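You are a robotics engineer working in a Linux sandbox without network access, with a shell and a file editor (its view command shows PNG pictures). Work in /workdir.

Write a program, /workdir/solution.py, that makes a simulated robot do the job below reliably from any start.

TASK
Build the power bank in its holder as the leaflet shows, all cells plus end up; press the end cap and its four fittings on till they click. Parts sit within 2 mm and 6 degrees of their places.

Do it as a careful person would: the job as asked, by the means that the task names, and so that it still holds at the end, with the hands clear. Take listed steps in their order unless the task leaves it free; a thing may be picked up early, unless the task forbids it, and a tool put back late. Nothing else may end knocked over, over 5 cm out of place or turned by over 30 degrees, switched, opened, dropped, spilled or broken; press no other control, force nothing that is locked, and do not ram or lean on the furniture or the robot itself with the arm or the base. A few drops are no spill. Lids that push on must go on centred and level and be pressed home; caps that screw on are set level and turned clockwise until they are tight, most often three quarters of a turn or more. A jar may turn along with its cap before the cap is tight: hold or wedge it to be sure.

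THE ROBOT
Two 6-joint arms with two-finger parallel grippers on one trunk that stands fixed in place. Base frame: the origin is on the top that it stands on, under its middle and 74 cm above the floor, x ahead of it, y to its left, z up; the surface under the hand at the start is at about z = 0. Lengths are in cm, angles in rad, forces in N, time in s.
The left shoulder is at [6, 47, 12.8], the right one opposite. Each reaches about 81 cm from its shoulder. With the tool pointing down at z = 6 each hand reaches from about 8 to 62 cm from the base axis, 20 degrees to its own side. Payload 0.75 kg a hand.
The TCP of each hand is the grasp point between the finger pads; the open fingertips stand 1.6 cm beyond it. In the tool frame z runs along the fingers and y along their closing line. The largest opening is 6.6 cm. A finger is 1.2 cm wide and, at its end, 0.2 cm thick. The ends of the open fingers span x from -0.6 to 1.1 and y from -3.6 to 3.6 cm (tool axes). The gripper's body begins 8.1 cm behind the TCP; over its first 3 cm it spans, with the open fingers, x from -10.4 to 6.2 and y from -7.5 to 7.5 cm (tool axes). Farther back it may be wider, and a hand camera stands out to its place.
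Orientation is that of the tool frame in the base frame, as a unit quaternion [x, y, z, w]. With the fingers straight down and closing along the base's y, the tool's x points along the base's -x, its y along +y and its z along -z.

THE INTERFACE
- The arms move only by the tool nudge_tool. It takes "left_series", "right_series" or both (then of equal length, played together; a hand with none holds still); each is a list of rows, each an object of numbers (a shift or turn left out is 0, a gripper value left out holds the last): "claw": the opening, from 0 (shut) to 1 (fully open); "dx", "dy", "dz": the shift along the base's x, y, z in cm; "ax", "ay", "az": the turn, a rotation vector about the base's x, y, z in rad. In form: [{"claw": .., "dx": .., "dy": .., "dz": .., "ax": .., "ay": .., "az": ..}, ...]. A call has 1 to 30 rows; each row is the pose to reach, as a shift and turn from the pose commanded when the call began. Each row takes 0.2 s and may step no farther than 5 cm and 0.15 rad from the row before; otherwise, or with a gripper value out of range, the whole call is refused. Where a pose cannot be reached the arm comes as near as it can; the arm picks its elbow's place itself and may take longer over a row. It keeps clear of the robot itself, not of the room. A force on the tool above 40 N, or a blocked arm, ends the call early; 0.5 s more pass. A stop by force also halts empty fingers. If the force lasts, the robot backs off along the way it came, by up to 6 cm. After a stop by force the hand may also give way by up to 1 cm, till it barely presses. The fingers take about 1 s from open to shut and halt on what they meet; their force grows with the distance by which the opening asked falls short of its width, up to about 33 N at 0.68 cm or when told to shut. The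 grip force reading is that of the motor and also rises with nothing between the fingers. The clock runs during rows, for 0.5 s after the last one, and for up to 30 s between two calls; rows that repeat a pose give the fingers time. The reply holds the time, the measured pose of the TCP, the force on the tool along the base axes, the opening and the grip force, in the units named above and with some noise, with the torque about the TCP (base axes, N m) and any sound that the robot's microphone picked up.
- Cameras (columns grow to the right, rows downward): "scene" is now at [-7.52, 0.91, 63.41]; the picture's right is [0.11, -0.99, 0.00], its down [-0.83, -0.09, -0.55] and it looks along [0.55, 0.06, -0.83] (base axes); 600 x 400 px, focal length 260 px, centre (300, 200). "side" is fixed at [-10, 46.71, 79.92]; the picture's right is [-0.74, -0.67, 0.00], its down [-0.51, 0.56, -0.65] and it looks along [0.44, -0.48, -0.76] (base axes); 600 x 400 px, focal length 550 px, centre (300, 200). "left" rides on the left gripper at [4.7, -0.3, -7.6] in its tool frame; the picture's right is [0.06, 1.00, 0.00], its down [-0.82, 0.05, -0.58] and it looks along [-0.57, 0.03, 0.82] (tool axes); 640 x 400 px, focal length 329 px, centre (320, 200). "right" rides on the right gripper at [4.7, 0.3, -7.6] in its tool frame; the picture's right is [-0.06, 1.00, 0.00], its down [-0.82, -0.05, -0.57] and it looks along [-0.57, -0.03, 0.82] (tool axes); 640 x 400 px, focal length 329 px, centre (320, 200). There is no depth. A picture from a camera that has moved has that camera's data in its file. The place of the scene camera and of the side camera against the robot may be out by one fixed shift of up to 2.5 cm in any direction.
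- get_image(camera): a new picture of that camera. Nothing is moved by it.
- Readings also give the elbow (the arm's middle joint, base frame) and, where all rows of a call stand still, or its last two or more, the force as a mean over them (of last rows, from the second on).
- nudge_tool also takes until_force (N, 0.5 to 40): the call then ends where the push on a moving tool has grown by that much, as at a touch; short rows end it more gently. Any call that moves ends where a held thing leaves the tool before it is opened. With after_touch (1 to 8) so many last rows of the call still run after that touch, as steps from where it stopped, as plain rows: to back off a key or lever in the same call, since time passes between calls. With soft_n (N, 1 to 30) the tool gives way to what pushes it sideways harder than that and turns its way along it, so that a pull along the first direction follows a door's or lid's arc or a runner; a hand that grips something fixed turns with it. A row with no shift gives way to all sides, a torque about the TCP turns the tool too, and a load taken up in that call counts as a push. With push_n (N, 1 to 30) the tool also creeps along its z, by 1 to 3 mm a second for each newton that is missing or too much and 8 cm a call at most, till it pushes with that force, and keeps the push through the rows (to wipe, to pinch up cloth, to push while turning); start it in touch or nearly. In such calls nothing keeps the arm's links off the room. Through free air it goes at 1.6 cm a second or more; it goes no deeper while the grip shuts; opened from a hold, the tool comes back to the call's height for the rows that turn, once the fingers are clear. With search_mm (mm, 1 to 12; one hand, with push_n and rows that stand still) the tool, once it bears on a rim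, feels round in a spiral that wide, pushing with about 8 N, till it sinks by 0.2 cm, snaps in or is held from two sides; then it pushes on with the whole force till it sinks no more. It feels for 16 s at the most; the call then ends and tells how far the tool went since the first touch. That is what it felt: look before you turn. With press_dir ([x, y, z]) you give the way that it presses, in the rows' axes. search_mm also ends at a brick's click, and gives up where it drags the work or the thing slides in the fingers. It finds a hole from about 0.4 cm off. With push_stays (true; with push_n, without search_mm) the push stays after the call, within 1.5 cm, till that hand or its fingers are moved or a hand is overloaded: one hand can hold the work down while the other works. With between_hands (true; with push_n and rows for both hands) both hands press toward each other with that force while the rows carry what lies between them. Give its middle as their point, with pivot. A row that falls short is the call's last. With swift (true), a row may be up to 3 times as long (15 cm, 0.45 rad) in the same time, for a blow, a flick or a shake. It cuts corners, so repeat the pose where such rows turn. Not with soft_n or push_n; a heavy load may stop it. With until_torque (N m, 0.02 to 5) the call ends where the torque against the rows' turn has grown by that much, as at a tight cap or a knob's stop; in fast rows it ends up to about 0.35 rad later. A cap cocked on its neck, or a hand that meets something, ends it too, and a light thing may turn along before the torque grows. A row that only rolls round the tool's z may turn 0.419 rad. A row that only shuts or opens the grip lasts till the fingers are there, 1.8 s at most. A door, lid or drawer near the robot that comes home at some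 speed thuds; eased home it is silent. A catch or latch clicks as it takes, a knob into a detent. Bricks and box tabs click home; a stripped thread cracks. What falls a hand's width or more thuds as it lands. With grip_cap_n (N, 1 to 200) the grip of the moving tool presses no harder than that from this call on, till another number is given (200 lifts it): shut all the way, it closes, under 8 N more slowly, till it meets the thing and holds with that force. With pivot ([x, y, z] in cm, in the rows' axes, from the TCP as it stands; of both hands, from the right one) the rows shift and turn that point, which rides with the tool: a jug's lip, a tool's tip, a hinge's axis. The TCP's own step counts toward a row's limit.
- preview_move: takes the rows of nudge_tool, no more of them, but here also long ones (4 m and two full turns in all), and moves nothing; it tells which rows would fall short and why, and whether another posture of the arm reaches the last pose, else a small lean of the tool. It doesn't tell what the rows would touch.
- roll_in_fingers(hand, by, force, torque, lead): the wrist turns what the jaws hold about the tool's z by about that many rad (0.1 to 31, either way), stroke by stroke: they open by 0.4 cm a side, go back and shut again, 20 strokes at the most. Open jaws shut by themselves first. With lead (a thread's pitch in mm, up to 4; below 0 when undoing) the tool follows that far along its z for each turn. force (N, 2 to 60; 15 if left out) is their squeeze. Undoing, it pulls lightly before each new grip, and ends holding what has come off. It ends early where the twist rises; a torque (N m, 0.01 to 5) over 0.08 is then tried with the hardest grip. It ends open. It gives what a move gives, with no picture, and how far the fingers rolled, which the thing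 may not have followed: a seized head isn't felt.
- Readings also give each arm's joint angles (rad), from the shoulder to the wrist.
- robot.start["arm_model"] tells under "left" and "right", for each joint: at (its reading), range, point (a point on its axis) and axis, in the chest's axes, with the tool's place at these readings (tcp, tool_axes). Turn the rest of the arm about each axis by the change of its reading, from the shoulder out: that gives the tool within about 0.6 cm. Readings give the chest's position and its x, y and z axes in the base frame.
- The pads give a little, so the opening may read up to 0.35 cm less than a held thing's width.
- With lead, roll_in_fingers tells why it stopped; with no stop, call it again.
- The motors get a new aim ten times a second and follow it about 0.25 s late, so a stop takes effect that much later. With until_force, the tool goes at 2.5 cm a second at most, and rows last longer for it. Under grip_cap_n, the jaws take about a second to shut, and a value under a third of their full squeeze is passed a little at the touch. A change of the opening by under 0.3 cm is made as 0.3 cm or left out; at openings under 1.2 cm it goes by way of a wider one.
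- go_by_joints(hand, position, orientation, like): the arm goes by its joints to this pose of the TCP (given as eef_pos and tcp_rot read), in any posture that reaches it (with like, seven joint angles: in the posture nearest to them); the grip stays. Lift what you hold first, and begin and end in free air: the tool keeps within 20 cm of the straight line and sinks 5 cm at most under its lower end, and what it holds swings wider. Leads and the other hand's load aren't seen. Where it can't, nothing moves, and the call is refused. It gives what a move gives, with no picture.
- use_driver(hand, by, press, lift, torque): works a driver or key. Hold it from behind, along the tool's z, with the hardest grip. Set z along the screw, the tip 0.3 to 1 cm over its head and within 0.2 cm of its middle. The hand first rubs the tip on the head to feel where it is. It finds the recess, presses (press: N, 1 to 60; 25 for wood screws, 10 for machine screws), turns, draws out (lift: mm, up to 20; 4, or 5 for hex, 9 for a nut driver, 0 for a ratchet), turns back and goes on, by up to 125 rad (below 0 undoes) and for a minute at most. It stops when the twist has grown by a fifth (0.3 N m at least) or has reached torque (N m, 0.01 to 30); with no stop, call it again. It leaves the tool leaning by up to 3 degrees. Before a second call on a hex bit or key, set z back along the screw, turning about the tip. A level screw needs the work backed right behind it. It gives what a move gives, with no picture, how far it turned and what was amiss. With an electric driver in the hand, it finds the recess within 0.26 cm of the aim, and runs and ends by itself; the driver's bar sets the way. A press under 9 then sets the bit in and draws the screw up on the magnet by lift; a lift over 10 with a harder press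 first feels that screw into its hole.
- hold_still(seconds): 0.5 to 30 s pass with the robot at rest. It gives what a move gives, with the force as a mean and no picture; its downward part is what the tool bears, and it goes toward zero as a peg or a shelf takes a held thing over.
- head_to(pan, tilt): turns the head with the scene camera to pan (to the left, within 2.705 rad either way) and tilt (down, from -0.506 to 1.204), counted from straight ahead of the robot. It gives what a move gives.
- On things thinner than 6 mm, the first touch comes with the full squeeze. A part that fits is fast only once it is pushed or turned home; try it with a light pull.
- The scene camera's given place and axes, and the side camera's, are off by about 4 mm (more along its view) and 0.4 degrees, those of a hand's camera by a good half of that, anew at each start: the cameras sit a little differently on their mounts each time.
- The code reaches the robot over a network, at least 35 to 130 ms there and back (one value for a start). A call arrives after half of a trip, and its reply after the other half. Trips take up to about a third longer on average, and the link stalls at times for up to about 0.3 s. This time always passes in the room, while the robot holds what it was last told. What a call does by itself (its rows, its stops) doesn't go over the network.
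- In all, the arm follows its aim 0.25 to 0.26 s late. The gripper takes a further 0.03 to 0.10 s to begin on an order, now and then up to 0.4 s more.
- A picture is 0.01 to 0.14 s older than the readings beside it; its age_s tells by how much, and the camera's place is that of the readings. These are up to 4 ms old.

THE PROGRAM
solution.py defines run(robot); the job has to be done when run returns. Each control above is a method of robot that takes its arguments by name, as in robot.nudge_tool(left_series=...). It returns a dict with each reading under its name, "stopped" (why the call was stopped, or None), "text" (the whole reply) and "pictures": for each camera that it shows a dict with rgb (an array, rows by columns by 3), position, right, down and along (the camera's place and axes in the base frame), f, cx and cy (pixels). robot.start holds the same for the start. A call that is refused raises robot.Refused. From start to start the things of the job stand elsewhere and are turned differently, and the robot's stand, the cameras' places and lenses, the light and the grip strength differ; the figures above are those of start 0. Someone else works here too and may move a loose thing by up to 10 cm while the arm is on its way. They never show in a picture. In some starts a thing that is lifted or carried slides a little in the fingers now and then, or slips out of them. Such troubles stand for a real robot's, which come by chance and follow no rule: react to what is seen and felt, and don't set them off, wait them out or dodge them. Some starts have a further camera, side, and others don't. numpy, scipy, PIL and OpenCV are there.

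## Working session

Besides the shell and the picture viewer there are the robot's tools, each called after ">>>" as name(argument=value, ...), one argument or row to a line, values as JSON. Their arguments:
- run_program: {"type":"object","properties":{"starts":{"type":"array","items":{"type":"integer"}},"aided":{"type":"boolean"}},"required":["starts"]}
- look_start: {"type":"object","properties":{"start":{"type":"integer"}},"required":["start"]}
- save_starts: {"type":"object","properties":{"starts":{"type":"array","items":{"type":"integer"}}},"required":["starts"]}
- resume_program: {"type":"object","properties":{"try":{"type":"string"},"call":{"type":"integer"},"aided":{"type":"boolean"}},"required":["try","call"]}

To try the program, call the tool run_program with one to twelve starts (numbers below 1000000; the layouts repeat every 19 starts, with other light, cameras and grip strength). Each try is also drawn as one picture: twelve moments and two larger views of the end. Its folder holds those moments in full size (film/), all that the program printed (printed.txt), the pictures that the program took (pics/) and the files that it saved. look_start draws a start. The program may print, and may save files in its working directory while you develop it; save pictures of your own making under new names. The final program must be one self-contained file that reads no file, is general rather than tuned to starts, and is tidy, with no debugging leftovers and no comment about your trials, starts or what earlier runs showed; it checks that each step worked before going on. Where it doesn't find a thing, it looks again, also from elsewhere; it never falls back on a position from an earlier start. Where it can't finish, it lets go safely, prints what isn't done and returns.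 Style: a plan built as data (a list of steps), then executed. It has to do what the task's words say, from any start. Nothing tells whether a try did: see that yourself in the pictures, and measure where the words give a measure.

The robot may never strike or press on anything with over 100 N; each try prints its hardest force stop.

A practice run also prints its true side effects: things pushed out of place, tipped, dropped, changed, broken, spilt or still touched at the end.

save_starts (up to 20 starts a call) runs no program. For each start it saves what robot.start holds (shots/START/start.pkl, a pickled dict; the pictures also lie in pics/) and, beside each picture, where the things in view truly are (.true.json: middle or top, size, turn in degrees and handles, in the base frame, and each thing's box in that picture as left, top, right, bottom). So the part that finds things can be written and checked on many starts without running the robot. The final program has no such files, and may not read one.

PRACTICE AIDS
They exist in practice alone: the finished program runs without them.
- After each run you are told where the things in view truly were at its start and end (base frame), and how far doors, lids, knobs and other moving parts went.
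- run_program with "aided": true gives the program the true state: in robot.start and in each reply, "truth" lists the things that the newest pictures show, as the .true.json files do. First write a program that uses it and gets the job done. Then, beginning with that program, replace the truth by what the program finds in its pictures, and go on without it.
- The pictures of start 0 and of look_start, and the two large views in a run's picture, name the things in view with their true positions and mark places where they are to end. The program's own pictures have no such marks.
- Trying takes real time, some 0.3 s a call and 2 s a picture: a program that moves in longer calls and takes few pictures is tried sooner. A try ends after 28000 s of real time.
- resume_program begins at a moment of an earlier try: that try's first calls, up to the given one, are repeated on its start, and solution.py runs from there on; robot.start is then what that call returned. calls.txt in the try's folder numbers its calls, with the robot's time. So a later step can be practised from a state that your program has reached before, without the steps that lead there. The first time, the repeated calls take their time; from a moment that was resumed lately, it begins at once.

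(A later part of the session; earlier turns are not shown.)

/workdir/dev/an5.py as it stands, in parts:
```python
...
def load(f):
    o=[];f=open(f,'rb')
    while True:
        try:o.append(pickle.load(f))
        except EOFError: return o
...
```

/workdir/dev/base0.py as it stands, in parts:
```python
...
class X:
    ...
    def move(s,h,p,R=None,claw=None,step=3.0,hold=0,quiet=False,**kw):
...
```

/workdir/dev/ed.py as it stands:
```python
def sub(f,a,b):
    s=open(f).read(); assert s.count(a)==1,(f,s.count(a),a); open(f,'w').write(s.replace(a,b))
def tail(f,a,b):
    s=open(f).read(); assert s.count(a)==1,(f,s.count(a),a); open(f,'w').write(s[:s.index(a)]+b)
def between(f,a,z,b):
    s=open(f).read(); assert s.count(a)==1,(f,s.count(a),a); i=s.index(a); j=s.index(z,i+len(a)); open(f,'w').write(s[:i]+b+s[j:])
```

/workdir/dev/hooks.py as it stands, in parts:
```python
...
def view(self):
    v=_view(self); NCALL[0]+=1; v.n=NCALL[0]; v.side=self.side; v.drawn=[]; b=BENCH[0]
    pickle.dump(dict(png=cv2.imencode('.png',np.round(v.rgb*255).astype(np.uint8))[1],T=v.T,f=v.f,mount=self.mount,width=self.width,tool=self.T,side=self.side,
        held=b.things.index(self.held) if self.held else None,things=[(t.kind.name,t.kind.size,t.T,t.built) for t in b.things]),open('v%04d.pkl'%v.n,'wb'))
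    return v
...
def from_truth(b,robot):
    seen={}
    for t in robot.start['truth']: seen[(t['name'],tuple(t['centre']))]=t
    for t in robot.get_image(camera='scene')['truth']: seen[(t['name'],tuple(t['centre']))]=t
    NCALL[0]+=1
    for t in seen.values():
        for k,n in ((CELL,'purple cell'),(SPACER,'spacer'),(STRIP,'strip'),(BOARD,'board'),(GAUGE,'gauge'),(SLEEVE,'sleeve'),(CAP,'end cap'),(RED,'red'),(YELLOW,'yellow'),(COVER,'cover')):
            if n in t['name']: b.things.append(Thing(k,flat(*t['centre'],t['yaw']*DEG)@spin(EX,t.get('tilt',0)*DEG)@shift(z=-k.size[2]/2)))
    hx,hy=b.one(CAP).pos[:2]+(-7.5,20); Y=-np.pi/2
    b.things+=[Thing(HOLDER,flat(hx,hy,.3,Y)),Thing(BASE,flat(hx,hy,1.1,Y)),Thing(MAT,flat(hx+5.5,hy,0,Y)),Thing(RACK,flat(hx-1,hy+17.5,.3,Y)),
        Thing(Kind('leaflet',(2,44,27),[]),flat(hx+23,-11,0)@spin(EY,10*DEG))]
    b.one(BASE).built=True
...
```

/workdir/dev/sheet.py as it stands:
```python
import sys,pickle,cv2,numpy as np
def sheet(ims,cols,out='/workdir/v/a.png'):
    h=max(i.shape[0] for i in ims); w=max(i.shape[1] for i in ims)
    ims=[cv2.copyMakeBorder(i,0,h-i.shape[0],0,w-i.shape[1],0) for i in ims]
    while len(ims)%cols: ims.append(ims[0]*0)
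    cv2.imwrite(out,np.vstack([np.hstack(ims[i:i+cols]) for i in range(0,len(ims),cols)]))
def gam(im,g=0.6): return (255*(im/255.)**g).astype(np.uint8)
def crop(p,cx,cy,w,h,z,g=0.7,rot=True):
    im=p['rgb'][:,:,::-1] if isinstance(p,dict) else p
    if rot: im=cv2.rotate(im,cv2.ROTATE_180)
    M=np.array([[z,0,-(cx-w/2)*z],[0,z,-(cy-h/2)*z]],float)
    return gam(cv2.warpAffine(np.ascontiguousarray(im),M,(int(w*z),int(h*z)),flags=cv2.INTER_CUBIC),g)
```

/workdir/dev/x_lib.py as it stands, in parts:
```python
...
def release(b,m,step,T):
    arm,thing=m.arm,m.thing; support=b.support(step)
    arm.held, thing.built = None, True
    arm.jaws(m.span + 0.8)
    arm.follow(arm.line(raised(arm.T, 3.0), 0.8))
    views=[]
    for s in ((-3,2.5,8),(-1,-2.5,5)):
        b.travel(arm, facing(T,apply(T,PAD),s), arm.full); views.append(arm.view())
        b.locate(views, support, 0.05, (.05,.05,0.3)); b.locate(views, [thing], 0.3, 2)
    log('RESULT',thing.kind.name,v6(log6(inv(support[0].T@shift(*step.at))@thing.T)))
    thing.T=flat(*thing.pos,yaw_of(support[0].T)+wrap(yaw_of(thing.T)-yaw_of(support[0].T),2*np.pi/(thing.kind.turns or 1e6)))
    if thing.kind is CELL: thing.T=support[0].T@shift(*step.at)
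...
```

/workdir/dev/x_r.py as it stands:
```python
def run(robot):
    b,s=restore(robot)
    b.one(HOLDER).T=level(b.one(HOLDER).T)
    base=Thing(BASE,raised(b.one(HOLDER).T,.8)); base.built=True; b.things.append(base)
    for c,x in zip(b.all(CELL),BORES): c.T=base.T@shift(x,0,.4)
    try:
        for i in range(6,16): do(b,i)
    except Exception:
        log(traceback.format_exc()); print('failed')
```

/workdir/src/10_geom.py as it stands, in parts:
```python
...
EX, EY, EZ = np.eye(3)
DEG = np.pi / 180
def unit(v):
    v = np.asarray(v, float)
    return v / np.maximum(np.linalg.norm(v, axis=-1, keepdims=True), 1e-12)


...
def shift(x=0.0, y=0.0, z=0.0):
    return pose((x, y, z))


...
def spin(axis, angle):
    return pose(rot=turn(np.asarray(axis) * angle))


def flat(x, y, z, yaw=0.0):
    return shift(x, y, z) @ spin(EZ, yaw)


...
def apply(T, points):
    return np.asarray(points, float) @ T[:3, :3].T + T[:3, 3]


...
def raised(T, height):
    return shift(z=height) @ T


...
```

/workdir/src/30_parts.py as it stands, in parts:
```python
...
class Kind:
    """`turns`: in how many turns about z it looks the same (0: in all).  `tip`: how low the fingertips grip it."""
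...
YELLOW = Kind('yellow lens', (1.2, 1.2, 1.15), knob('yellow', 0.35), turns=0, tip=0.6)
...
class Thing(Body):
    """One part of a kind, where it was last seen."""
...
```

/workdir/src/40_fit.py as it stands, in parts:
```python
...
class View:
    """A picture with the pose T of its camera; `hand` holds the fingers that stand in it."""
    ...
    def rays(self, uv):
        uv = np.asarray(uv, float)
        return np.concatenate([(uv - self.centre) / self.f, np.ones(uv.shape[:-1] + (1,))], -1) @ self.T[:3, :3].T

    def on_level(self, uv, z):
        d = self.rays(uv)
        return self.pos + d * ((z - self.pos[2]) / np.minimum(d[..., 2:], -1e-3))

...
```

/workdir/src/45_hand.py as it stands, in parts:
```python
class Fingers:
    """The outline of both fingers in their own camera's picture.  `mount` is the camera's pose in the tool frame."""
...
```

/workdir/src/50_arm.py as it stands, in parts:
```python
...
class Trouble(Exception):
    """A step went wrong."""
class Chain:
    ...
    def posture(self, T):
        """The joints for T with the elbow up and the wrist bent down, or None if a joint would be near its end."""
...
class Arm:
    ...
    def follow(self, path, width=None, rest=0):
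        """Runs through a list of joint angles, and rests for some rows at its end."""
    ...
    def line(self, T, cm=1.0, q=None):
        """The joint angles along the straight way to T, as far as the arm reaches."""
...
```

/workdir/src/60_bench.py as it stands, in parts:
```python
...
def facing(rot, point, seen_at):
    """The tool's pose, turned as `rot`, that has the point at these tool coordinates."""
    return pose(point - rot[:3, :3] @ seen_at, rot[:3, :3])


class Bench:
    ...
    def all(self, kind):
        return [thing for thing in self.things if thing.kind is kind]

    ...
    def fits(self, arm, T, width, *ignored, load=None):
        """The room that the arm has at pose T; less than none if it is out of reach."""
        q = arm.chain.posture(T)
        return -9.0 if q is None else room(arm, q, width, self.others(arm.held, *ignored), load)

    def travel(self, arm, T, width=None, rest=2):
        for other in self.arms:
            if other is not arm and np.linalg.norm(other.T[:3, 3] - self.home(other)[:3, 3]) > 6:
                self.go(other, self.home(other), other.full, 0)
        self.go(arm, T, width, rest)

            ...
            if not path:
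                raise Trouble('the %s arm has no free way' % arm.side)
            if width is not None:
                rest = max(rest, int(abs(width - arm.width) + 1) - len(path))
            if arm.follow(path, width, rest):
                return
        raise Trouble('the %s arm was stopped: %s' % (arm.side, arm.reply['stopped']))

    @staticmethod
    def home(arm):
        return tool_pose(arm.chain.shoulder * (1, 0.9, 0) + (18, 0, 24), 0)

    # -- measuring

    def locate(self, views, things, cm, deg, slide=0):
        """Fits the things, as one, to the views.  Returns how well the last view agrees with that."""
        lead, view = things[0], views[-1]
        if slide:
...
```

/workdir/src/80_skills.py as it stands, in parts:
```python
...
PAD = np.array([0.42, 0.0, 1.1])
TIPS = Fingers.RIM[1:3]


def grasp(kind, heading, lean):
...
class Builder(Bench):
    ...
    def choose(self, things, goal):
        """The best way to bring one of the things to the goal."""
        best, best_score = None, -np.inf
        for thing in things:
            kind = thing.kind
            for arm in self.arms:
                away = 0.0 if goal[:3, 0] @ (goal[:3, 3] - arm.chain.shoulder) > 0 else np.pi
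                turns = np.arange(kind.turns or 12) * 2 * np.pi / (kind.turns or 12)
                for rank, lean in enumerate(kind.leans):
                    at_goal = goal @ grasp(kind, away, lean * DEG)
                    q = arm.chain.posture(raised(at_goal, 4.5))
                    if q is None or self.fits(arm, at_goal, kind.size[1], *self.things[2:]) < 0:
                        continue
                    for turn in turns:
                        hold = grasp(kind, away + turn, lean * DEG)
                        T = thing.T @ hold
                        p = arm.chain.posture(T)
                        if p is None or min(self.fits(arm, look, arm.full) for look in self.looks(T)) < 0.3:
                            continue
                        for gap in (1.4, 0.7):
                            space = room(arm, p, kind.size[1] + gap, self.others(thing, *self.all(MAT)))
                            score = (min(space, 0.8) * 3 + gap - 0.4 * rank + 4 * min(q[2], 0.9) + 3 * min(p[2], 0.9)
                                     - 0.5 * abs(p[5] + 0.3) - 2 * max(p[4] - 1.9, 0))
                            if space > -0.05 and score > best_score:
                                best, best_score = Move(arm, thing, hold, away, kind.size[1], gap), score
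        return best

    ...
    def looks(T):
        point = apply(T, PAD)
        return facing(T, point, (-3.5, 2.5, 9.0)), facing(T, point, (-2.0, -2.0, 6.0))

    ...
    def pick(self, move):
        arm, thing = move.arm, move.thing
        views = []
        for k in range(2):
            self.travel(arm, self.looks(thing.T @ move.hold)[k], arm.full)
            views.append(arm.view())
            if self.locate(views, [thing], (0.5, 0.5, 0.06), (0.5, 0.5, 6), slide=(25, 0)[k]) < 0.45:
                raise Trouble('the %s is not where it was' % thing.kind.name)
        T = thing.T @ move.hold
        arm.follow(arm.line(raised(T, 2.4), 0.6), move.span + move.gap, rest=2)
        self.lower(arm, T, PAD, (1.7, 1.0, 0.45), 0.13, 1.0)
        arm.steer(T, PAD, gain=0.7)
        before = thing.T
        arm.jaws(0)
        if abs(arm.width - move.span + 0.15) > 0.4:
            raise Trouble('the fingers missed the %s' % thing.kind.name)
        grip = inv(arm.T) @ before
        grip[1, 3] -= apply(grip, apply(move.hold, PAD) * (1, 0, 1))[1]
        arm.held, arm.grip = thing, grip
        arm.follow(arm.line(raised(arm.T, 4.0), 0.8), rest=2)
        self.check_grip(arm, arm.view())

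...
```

```bash
cd /workdir && python3 - <<'E'
import re
cur=None;D={}
for l in open('v/all.txt'):
    if l.startswith('=='): cur=int(l.split()[2]); D[cur]=[]; continue
    m=re.match(r'\s+(.*?) \[(.*?)\] \[(.*?)\] (\S+) (\S+) \[(.*?)\]',l)
    D[cur].append((m[1],[float(x) for x in m[2].split(',')],float(m[4]),float(m[5])))
for k,v in D.items():
    cap=[x for x in v if 'cap' in x[0]][0][1]; s=[x for x in v if 'sleeve' in x[0]][0]; sp=[x for x in v if 'spacer' in x[0]][0]
    print(k,'H(%.0f,%.0f)'%(cap[0]-7.5,cap[1]+20),'sleeve dx %.1f y %.1f yaw %.0f'%(s[1][0]-cap[0]+7.5,s[1][1],s[2]),' spacer',sp[1][:2],sp[2], 'far cells',[x[1][:2] for x in v if 'cell' in x[0] and 'spacer' not in x[0] and x[1][0]>cap[0]+5])
E
python3 - <<'E'
import sys; sys.path.insert(0,'/workdir/dev')
from sheet import *
a=cv2.imread('/workdir/shots/18/pics/000_scene.png'); b=cv2.imread('/workdir/runs/019_start18/film/05_%s'%[f for f in __import__('os').listdir('/workdir/runs/019_start18/film') if f.startswith('05')][0][3:])
print(b.shape)
c=cv2.imread('/workdir/shots/0/pics/000_side.png')
sheet([crop(a,330,130,300,220,2,.8,False),crop(c,300,130,400,260,1.6,.7,False),cv2.resize(b,None,fx=640/b.shape[1],fy=640/b.shape[1])],2)
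E
```

```text
0 H(30,-2) sleeve dx 12.5 y -7.0 yaw -66  spacer [33.1, 31.6] -105.0 far cells [[53.1, 27.0]]
1 H(30,4) sleeve dx 14.3 y -12.7 yaw -115  spacer [33.5, 37.1] -36.0 far cells [[43.8, 41.5]]
2 H(30,-2) sleeve dx 13.7 y -9.6 yaw -89  spacer [25.2, 25.6] 8.0 far cells [[49.2, 21.9]]
3 H(20,-2) sleeve dx 15.0 y -10.1 yaw 78  spacer [29.8, 23.5] -88.0 far cells []
4 H(20,-2) sleeve dx 12.6 y -16.8 yaw 88  spacer [29.0, 33.3] -4.0 far cells []
5 H(20,-2) sleeve dx 15.0 y -21.5 yaw -92  spacer [39.5, 25.2] 91.0 far cells []
6 H(30,-2) sleeve dx 15.0 y -21.5 yaw -92  spacer [35.2, 32.6] 60.0 far cells [[47.9, 32.3]]
7 H(30,-2) sleeve dx 15.0 y -21.5 yaw -92  spacer [38.2, 24.9] 102.0 far cells [[49.5, 21.1]]
8 H(30,-2) sleeve dx 16.7 y -7.0 yaw 101  spacer [34.9, 30.8] 39.0 far cells [[49.1, 23.3]]
9 H(30,-2) sleeve dx 15.0 y -21.5 yaw -92  spacer [32.6, 28.0] 177.0 far cells []
10 H(20,-2) sleeve dx 14.4 y -20.8 yaw -69  spacer [25.3, 29.2] -2.0 far cells []
11 H(30,-2) sleeve dx 15.1 y -19.3 yaw 58  spacer [39.4, 26.9] 97.0 far cells []
12 H(30,-2) sleeve dx 16.3 y -15.9 yaw 116  spacer [39.8, 23.5] -88.0 far cells []
13 H(30,-2) sleeve dx 17.7 y -13.6 yaw -94  spacer [33.2, 31.3] 44.0 far cells []
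14 H(30,-2) sleeve dx 13.6 y -18.8 yaw -92  spacer [31.6, 28.9] 154.0 far cells [[53.5, 32.1]]
15 H(30,-2) sleeve dx 17.0 y -15.3 yaw -108  spacer [37.0, 27.3] 167.0 far cells [[49.7, 23.7]]
16 H(30,-2) sleeve dx 15.0 y -21.5 yaw -92  spacer [32.8, 26.9] 179.0 far cells [[53.5, 27.2]]
17 H(20,-2) sleeve dx 15.0 y -21.5 yaw -92  spacer [27.2, 24.5] 83.0 far cells []
18 H(30,-2) sleeve dx 18.7 y -9.7 yaw 90  spacer [41.3, 29.6] 81.0 far cells [[47.6, 32.0]]
(400, 640, 3)
```

View /workdir/v/a.png

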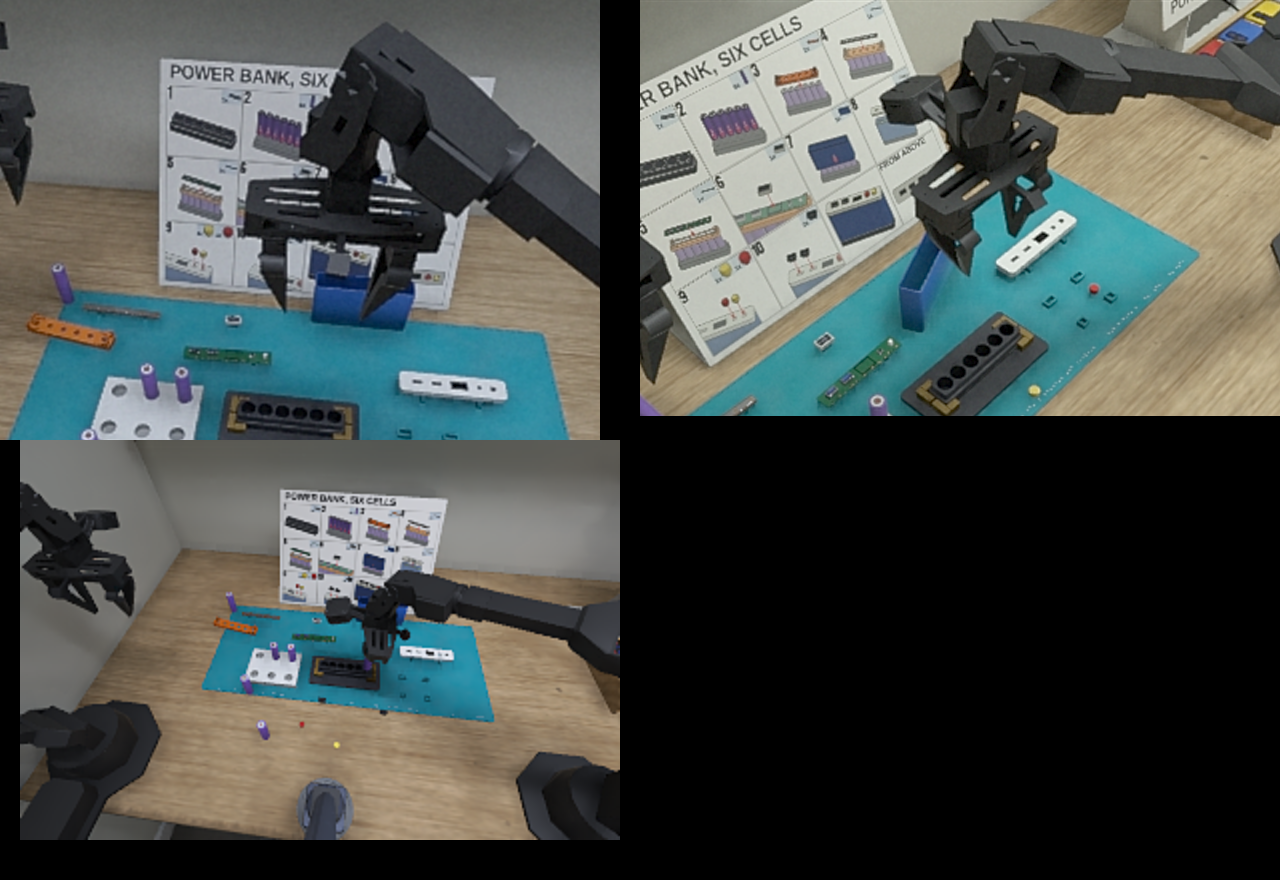

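```bash
cd /workdir && cat > dev/an10.py <<'E'
exec(open('/workdir/dev/off.py').read())
for n in (0,2,7,3,1):
    s=pickle.load(open('/workdir/shots/%d/start.pkl'%n,'rb'))
    V=[View(s['pictures'][c]) for c in ('scene','side') if c in s['pictures']]
    cap=[t for t in __import__('json').load(open('/workdir/shots/%d/pics/000_scene.true.json'%n))['things'] if 'cap' in t['name']]
    out=[]
    for v in V:
        hsv=cv2.cvtColor(v.rgb,cv2.COLOR_RGB2HSV); im=(v.rgb[:,:,::-1]*255).astype(np.uint8).copy(); out.append(im)
    print(n,len(V),cap and cap[0]['centre'])
s=pickle.load(open('/workdir/shots/0/start.pkl','rb')); V=[View(s['pictures'][c]) for c in ('scene','side')]
sheet([crop(s['pictures']['scene'],335,110,200,150,3.2,.8,False),crop(s['pictures']['side'],200,130,400,300,1.6,.8,False)],2)
E
python3 dev/an10.py
```

```text
0 2 [37.8, -21.5, 1.5]
2 2 [37.8, -21.5, 1.5]
7 2 [37.8, -21.5, 1.5]
3 2 [27.8, -21.5, 1.5]
1 2 [37.8, -16.5, 1.5]
```

View /workdir/v/a.png

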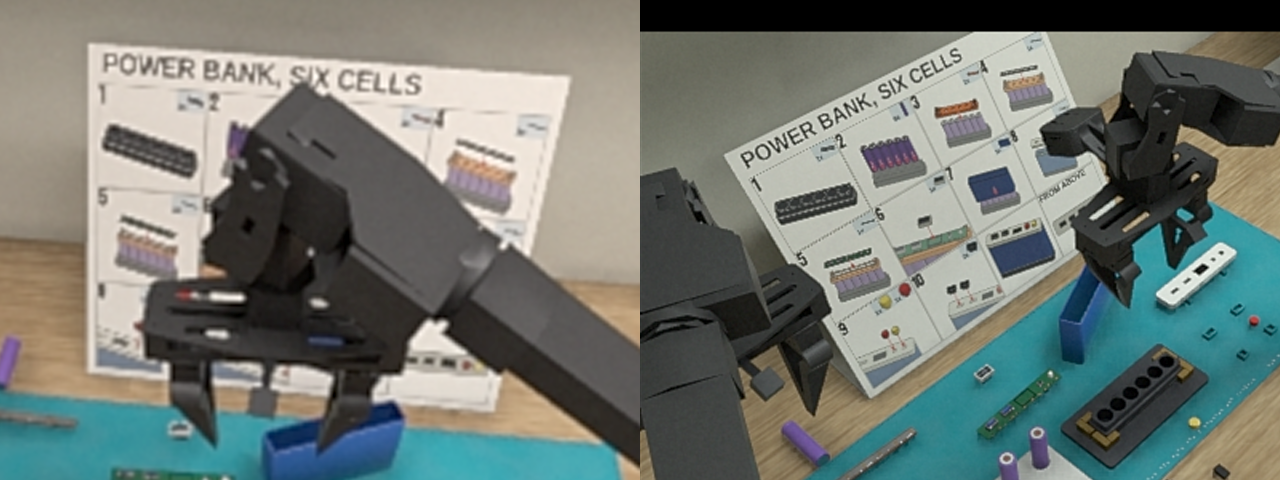

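```bash
cd /workdir && cat > dev/an10.py <<'E'
exec(open('/workdir/dev/off.py').read())
s=pickle.load(open('/workdir/shots/0/start.pkl','rb')); A,B=[View(s['pictures'][c]) for c in ('scene','side')]
a=lambda x,y:np.array([235+x/3.2,35+y/3.2]); b=lambda x,y:np.array([(x-640)/1.6,-20+y/1.6])
def tri(p,q):
    d,e=A.rays(p),B.rays(q); t=np.linalg.lstsq(np.c_[d,-e],B.pos-A.pos,rcond=None)[0]; return A.pos+d*t[0],B.pos+e*t[1]
print('TL',tri(a(89,43),b(725,155))); print('BL',tri(a(89,373),b(868,398)))
print(A.on_level(a(89,373),0),A.on_level(a(495,411),0),B.on_level(b(868,398),0))
print(A.on_level(a(570,77),26.5),A.on_level(a(89,43),26.5),A.on_level(a(89,43),28))
E
python3 dev/an10.py
```

```text
TL (array([68.36, 19.64, 25.35]), array([68.48, 19.58, 25.54]))
BL (array([53.69, 20.09, -1.45]), array([53.83, 20.05, -1.33]))
[52.32 19.66  0.  ] [ 51.52 -22.03   0.  ] [52.79 20.49  0.  ]
[ 64.87 -21.76  26.5 ] [66.07 19.08 26.5 ] [63.08 18.34 28.  ]
```

```bash
cd /workdir && python3 - <<'E'
import sys; sys.path.insert(0,'dev')
from ed import *
sub('dev/hooks.py',"Thing(Kind('leaflet',(2,44,27),[]),flat(hx+23,-11,0)@spin(EY,10*DEG))]","Thing(Kind('leaflet',(42,1,29.7),[]),flat(hx+22.5,hy,0,Y)@spin(EX,-27*DEG))]")
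sub('src/60_bench.py',"    def travel(",'''    def viewpoint(self, arm, T, point, seen_at):
        """A free pose, turned much as T, that has the point near these tool coordinates; None if there is none."""
        outward = np.cross(unit((point - arm.chain.shoulder) * (1, 1, 0)), EZ)
        for farther in (0, 2, 4, 7):
            for lean in (0, 8, 16, -8, 25):
                look = facing(spin(outward, lean * DEG) @ T, point, np.add(seen_at, (-0.5 * farther, 0, farther)))
                if self.fits(arm, look, arm.full) > 1.0:
                    return look
        return None

    def look_at(self, arm, T, point, seen_at):
        """A picture of the point, taken with the hand open."""
        look = self.viewpoint(arm, T, point, seen_at)
        if look is None:
            raise Trouble('the %s hand cannot get a view' % arm.side)
        self.travel(arm, look, arm.full)
        return arm.view()

    def travel(''')
between('src/80_skills.py',"    @staticmethod\n    def looks(","    @staticmethod\n    def lower","")
sub('src/80_skills.py',"if p is None or min(self.fits(arm, look, arm.full) for look in self.looks(T)) < 0.3:","if p is None or arm.chain.posture(raised(T, 3.5)) is None:")
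sub('src/80_skills.py',"""        for k in range(2):
            self.travel(arm, self.looks(thing.T @ move.hold)[k], arm.full)
            views.append(arm.view())
""","""        for k, seen_at in enumerate(LOOKS):
            T = thing.T @ move.hold
            views.append(self.look_at(arm, T, apply(T, PAD), seen_at))
""")
sub('src/80_skills.py',"        arm.follow(arm.line(raised(T, 2.4), 0.6), move.span + move.gap, rest=2)\n","""        self.travel(arm, raised(T, 3.4), move.span + move.gap, rest=0)
        arm.follow(arm.line(raised(T, 2.3), 0.6), rest=1)
        views.append(arm.view())
        if self.locate(views, [thing], (0.3, 0.3, 0.06), (0.5, 0.5, 3)) < 0.45:
            raise Trouble('the %s is not where it was' % thing.kind.name)
        T = thing.T @ move.hold
""")
sub('src/80_skills.py',"TIPS = Fingers.RIM[1:3]\n","TIPS = Fingers.RIM[1:3]\nLOOKS = (-3.5, 2.5, 9.0), (-2.5, -2.0, 6.5)\n")
between('dev/x_lib.py',"    for s in ((-3,2.5,8)","        b.locate(views, support","    for s in LOOKS:\n        views.append(b.look_at(arm,T,apply(T,PAD),s))\n")
sub('dev/x_r.py',"    try:\n","    b.things=[t for t in b.things if t.kind.name!='leaflet']+[Thing(Kind('leaflet',(42,1,29.7),[]),flat(52.8,-1.5,0,-np.pi/2)@spin(EX,-27*DEG))]\n    if not b.all(YELLOW): b.things.append(Thing(YELLOW,flat(*[t for t in __import__('json').load(open('/workdir/shots/18/pics/000_side.true.json'))['things'] if 'yellow' in t['name']][0]['centre'])@shift(z=-.57)))\n    try:\n")
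E
grep -A17 "start 18" v/all.txt | grep yellow; python3 - <<'E'
import re
s=open('/workdir/dev/x_r.py').read()
y=[l for l in open('/workdir/v/all.txt').read().split('== start 18')[1].split('\n') if 'yellow' in l][0]
c=re.search(r'\[(.*?)\]',y)[1]
s=re.sub(r"flat\(\*\[t for t in __import__.*?\['centre'\]\)","flat(%s)"%c,s); open('/workdir/dev/x_r.py','w').write(s); print(s)
E
dev/build.sh dev/hooks.py dev/x_lib.py dev/x_r.py runs/018_start18/s5.pkl
```

```text
Traceback (most recent call last):
  File "<stdin>", line 3, in <module>
IndexError: list index out of range
```

>>> resume_program(
  try="018_start18",
  call=465,
)

```text
start 18: the program crashed; ended at 525 s after 1 calls; force stops 0; side effects: none; picture: runs/020_start18/film.png
truly, at the start (base frame, cm): purple cell middle [22.5, 20.5, 3.6], turned -54.0 degrees; purple cell middle [12.7, 14.3, 3.3], turned 128.0 degrees; purple cell middle [17.1, -0.3, 3.3], turned 57.0 degrees; purple cell middle [47.6, 32.0, 3.6], turned -130.0 degrees; purple cell middle [32.0, 16.0, 3.9], turned -90.0 degrees; purple cell middle [32.0, 11.8, 3.9], turned -90.0 degrees; orange cell spacer middle [41.3, 29.6, 1.0], turned 81.0 degrees; contact strip middle [45.8, 23.5, 1.1], turned -92.0 degrees; green charge board middle [39.8, 7.5, 1.4], turned -88.0 degrees; charge gauge middle [45.8, 7.5, 1.3], turned -90.0 degrees; blue aluminium sleeve middle [49.0, -9.7, 3.8], turned 90.0 degrees; white end cap middle [37.8, -21.5, 1.5], turned -90.0 degrees; rubber port cover middle [20.9, -10.8, 0.6], turned -94.0 degrees; rubber port cover middle [22.1, 3.2, 0.9], turned -94.0 degrees; red power button middle [15.9, 6.9, 0.6], turned 95.0 degrees; power bank base middle [30.3, -1.5, 2.3], turned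 -90.0 degrees
truly, at the end (base frame, cm): purple cell middle [30.3, 1.5, 4.7], turned -60.0 degrees; purple cell middle [30.4, 3.5, 4.7], turned 120.0 degrees; purple cell middle [30.4, -6.6, 4.7], turned 61.0 degrees; purple cell middle [30.4, -4.6, 4.7], turned 178.0 degrees; purple cell middle [30.4, -2.6, 4.7], turned -119.0 degrees; purple cell middle [30.3, -0.6, 4.7], turned -118.0 degrees; orange cell spacer middle [41.3, 29.6, 1.0], turned 81.0 degrees; contact strip middle [45.8, 23.5, 1.1], turned -92.0 degrees; green charge board middle [39.8, 7.5, 1.4], turned -88.0 degrees; charge gauge middle [45.8, 7.5, 1.3], turned -90.0 degrees; blue aluminium sleeve middle [49.0, -9.7, 3.8], turned 90.0 degrees; white end cap middle [37.8, -21.5, 1.5], turned -90.0 degrees; rubber port cover middle [20.9, -10.8, 0.6], turned -94.0 degrees; rubber port cover middle [22.1, 3.2, 0.9], turned -94.0 degrees; red power button middle [15.9, 6.9, 0.6], turned 95.0 degrees; yellow torch lens middle [12.3, -1.0, 0.6], turned -127.0 degrees
Traceback (most recent call last):
  File "solution.py", line 1382, in run
    if not b.all(YELLOW): b.things.append(Thing(YELLOW,flat(*[t for t in __import__('json').load(open('/workdir/shots/18/pics/000_side.true.json'))['things'] if 'yellow' in t['name']][0]['centre'])@shift(z=-.57)))
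                                                             ~~~~~~~~~~~~~~~~~~~~~~~~~~~~~~~~~~~~~~~~~~~~~~~~~~~~~~~~~~~~~~~~~~~~~~~~~~~~~~~~~~~~~~~~~~~~~~~~~~~~~~~~~~~~~~~~~~~~~~~~~~^^^
IndexError: list index out of range
```

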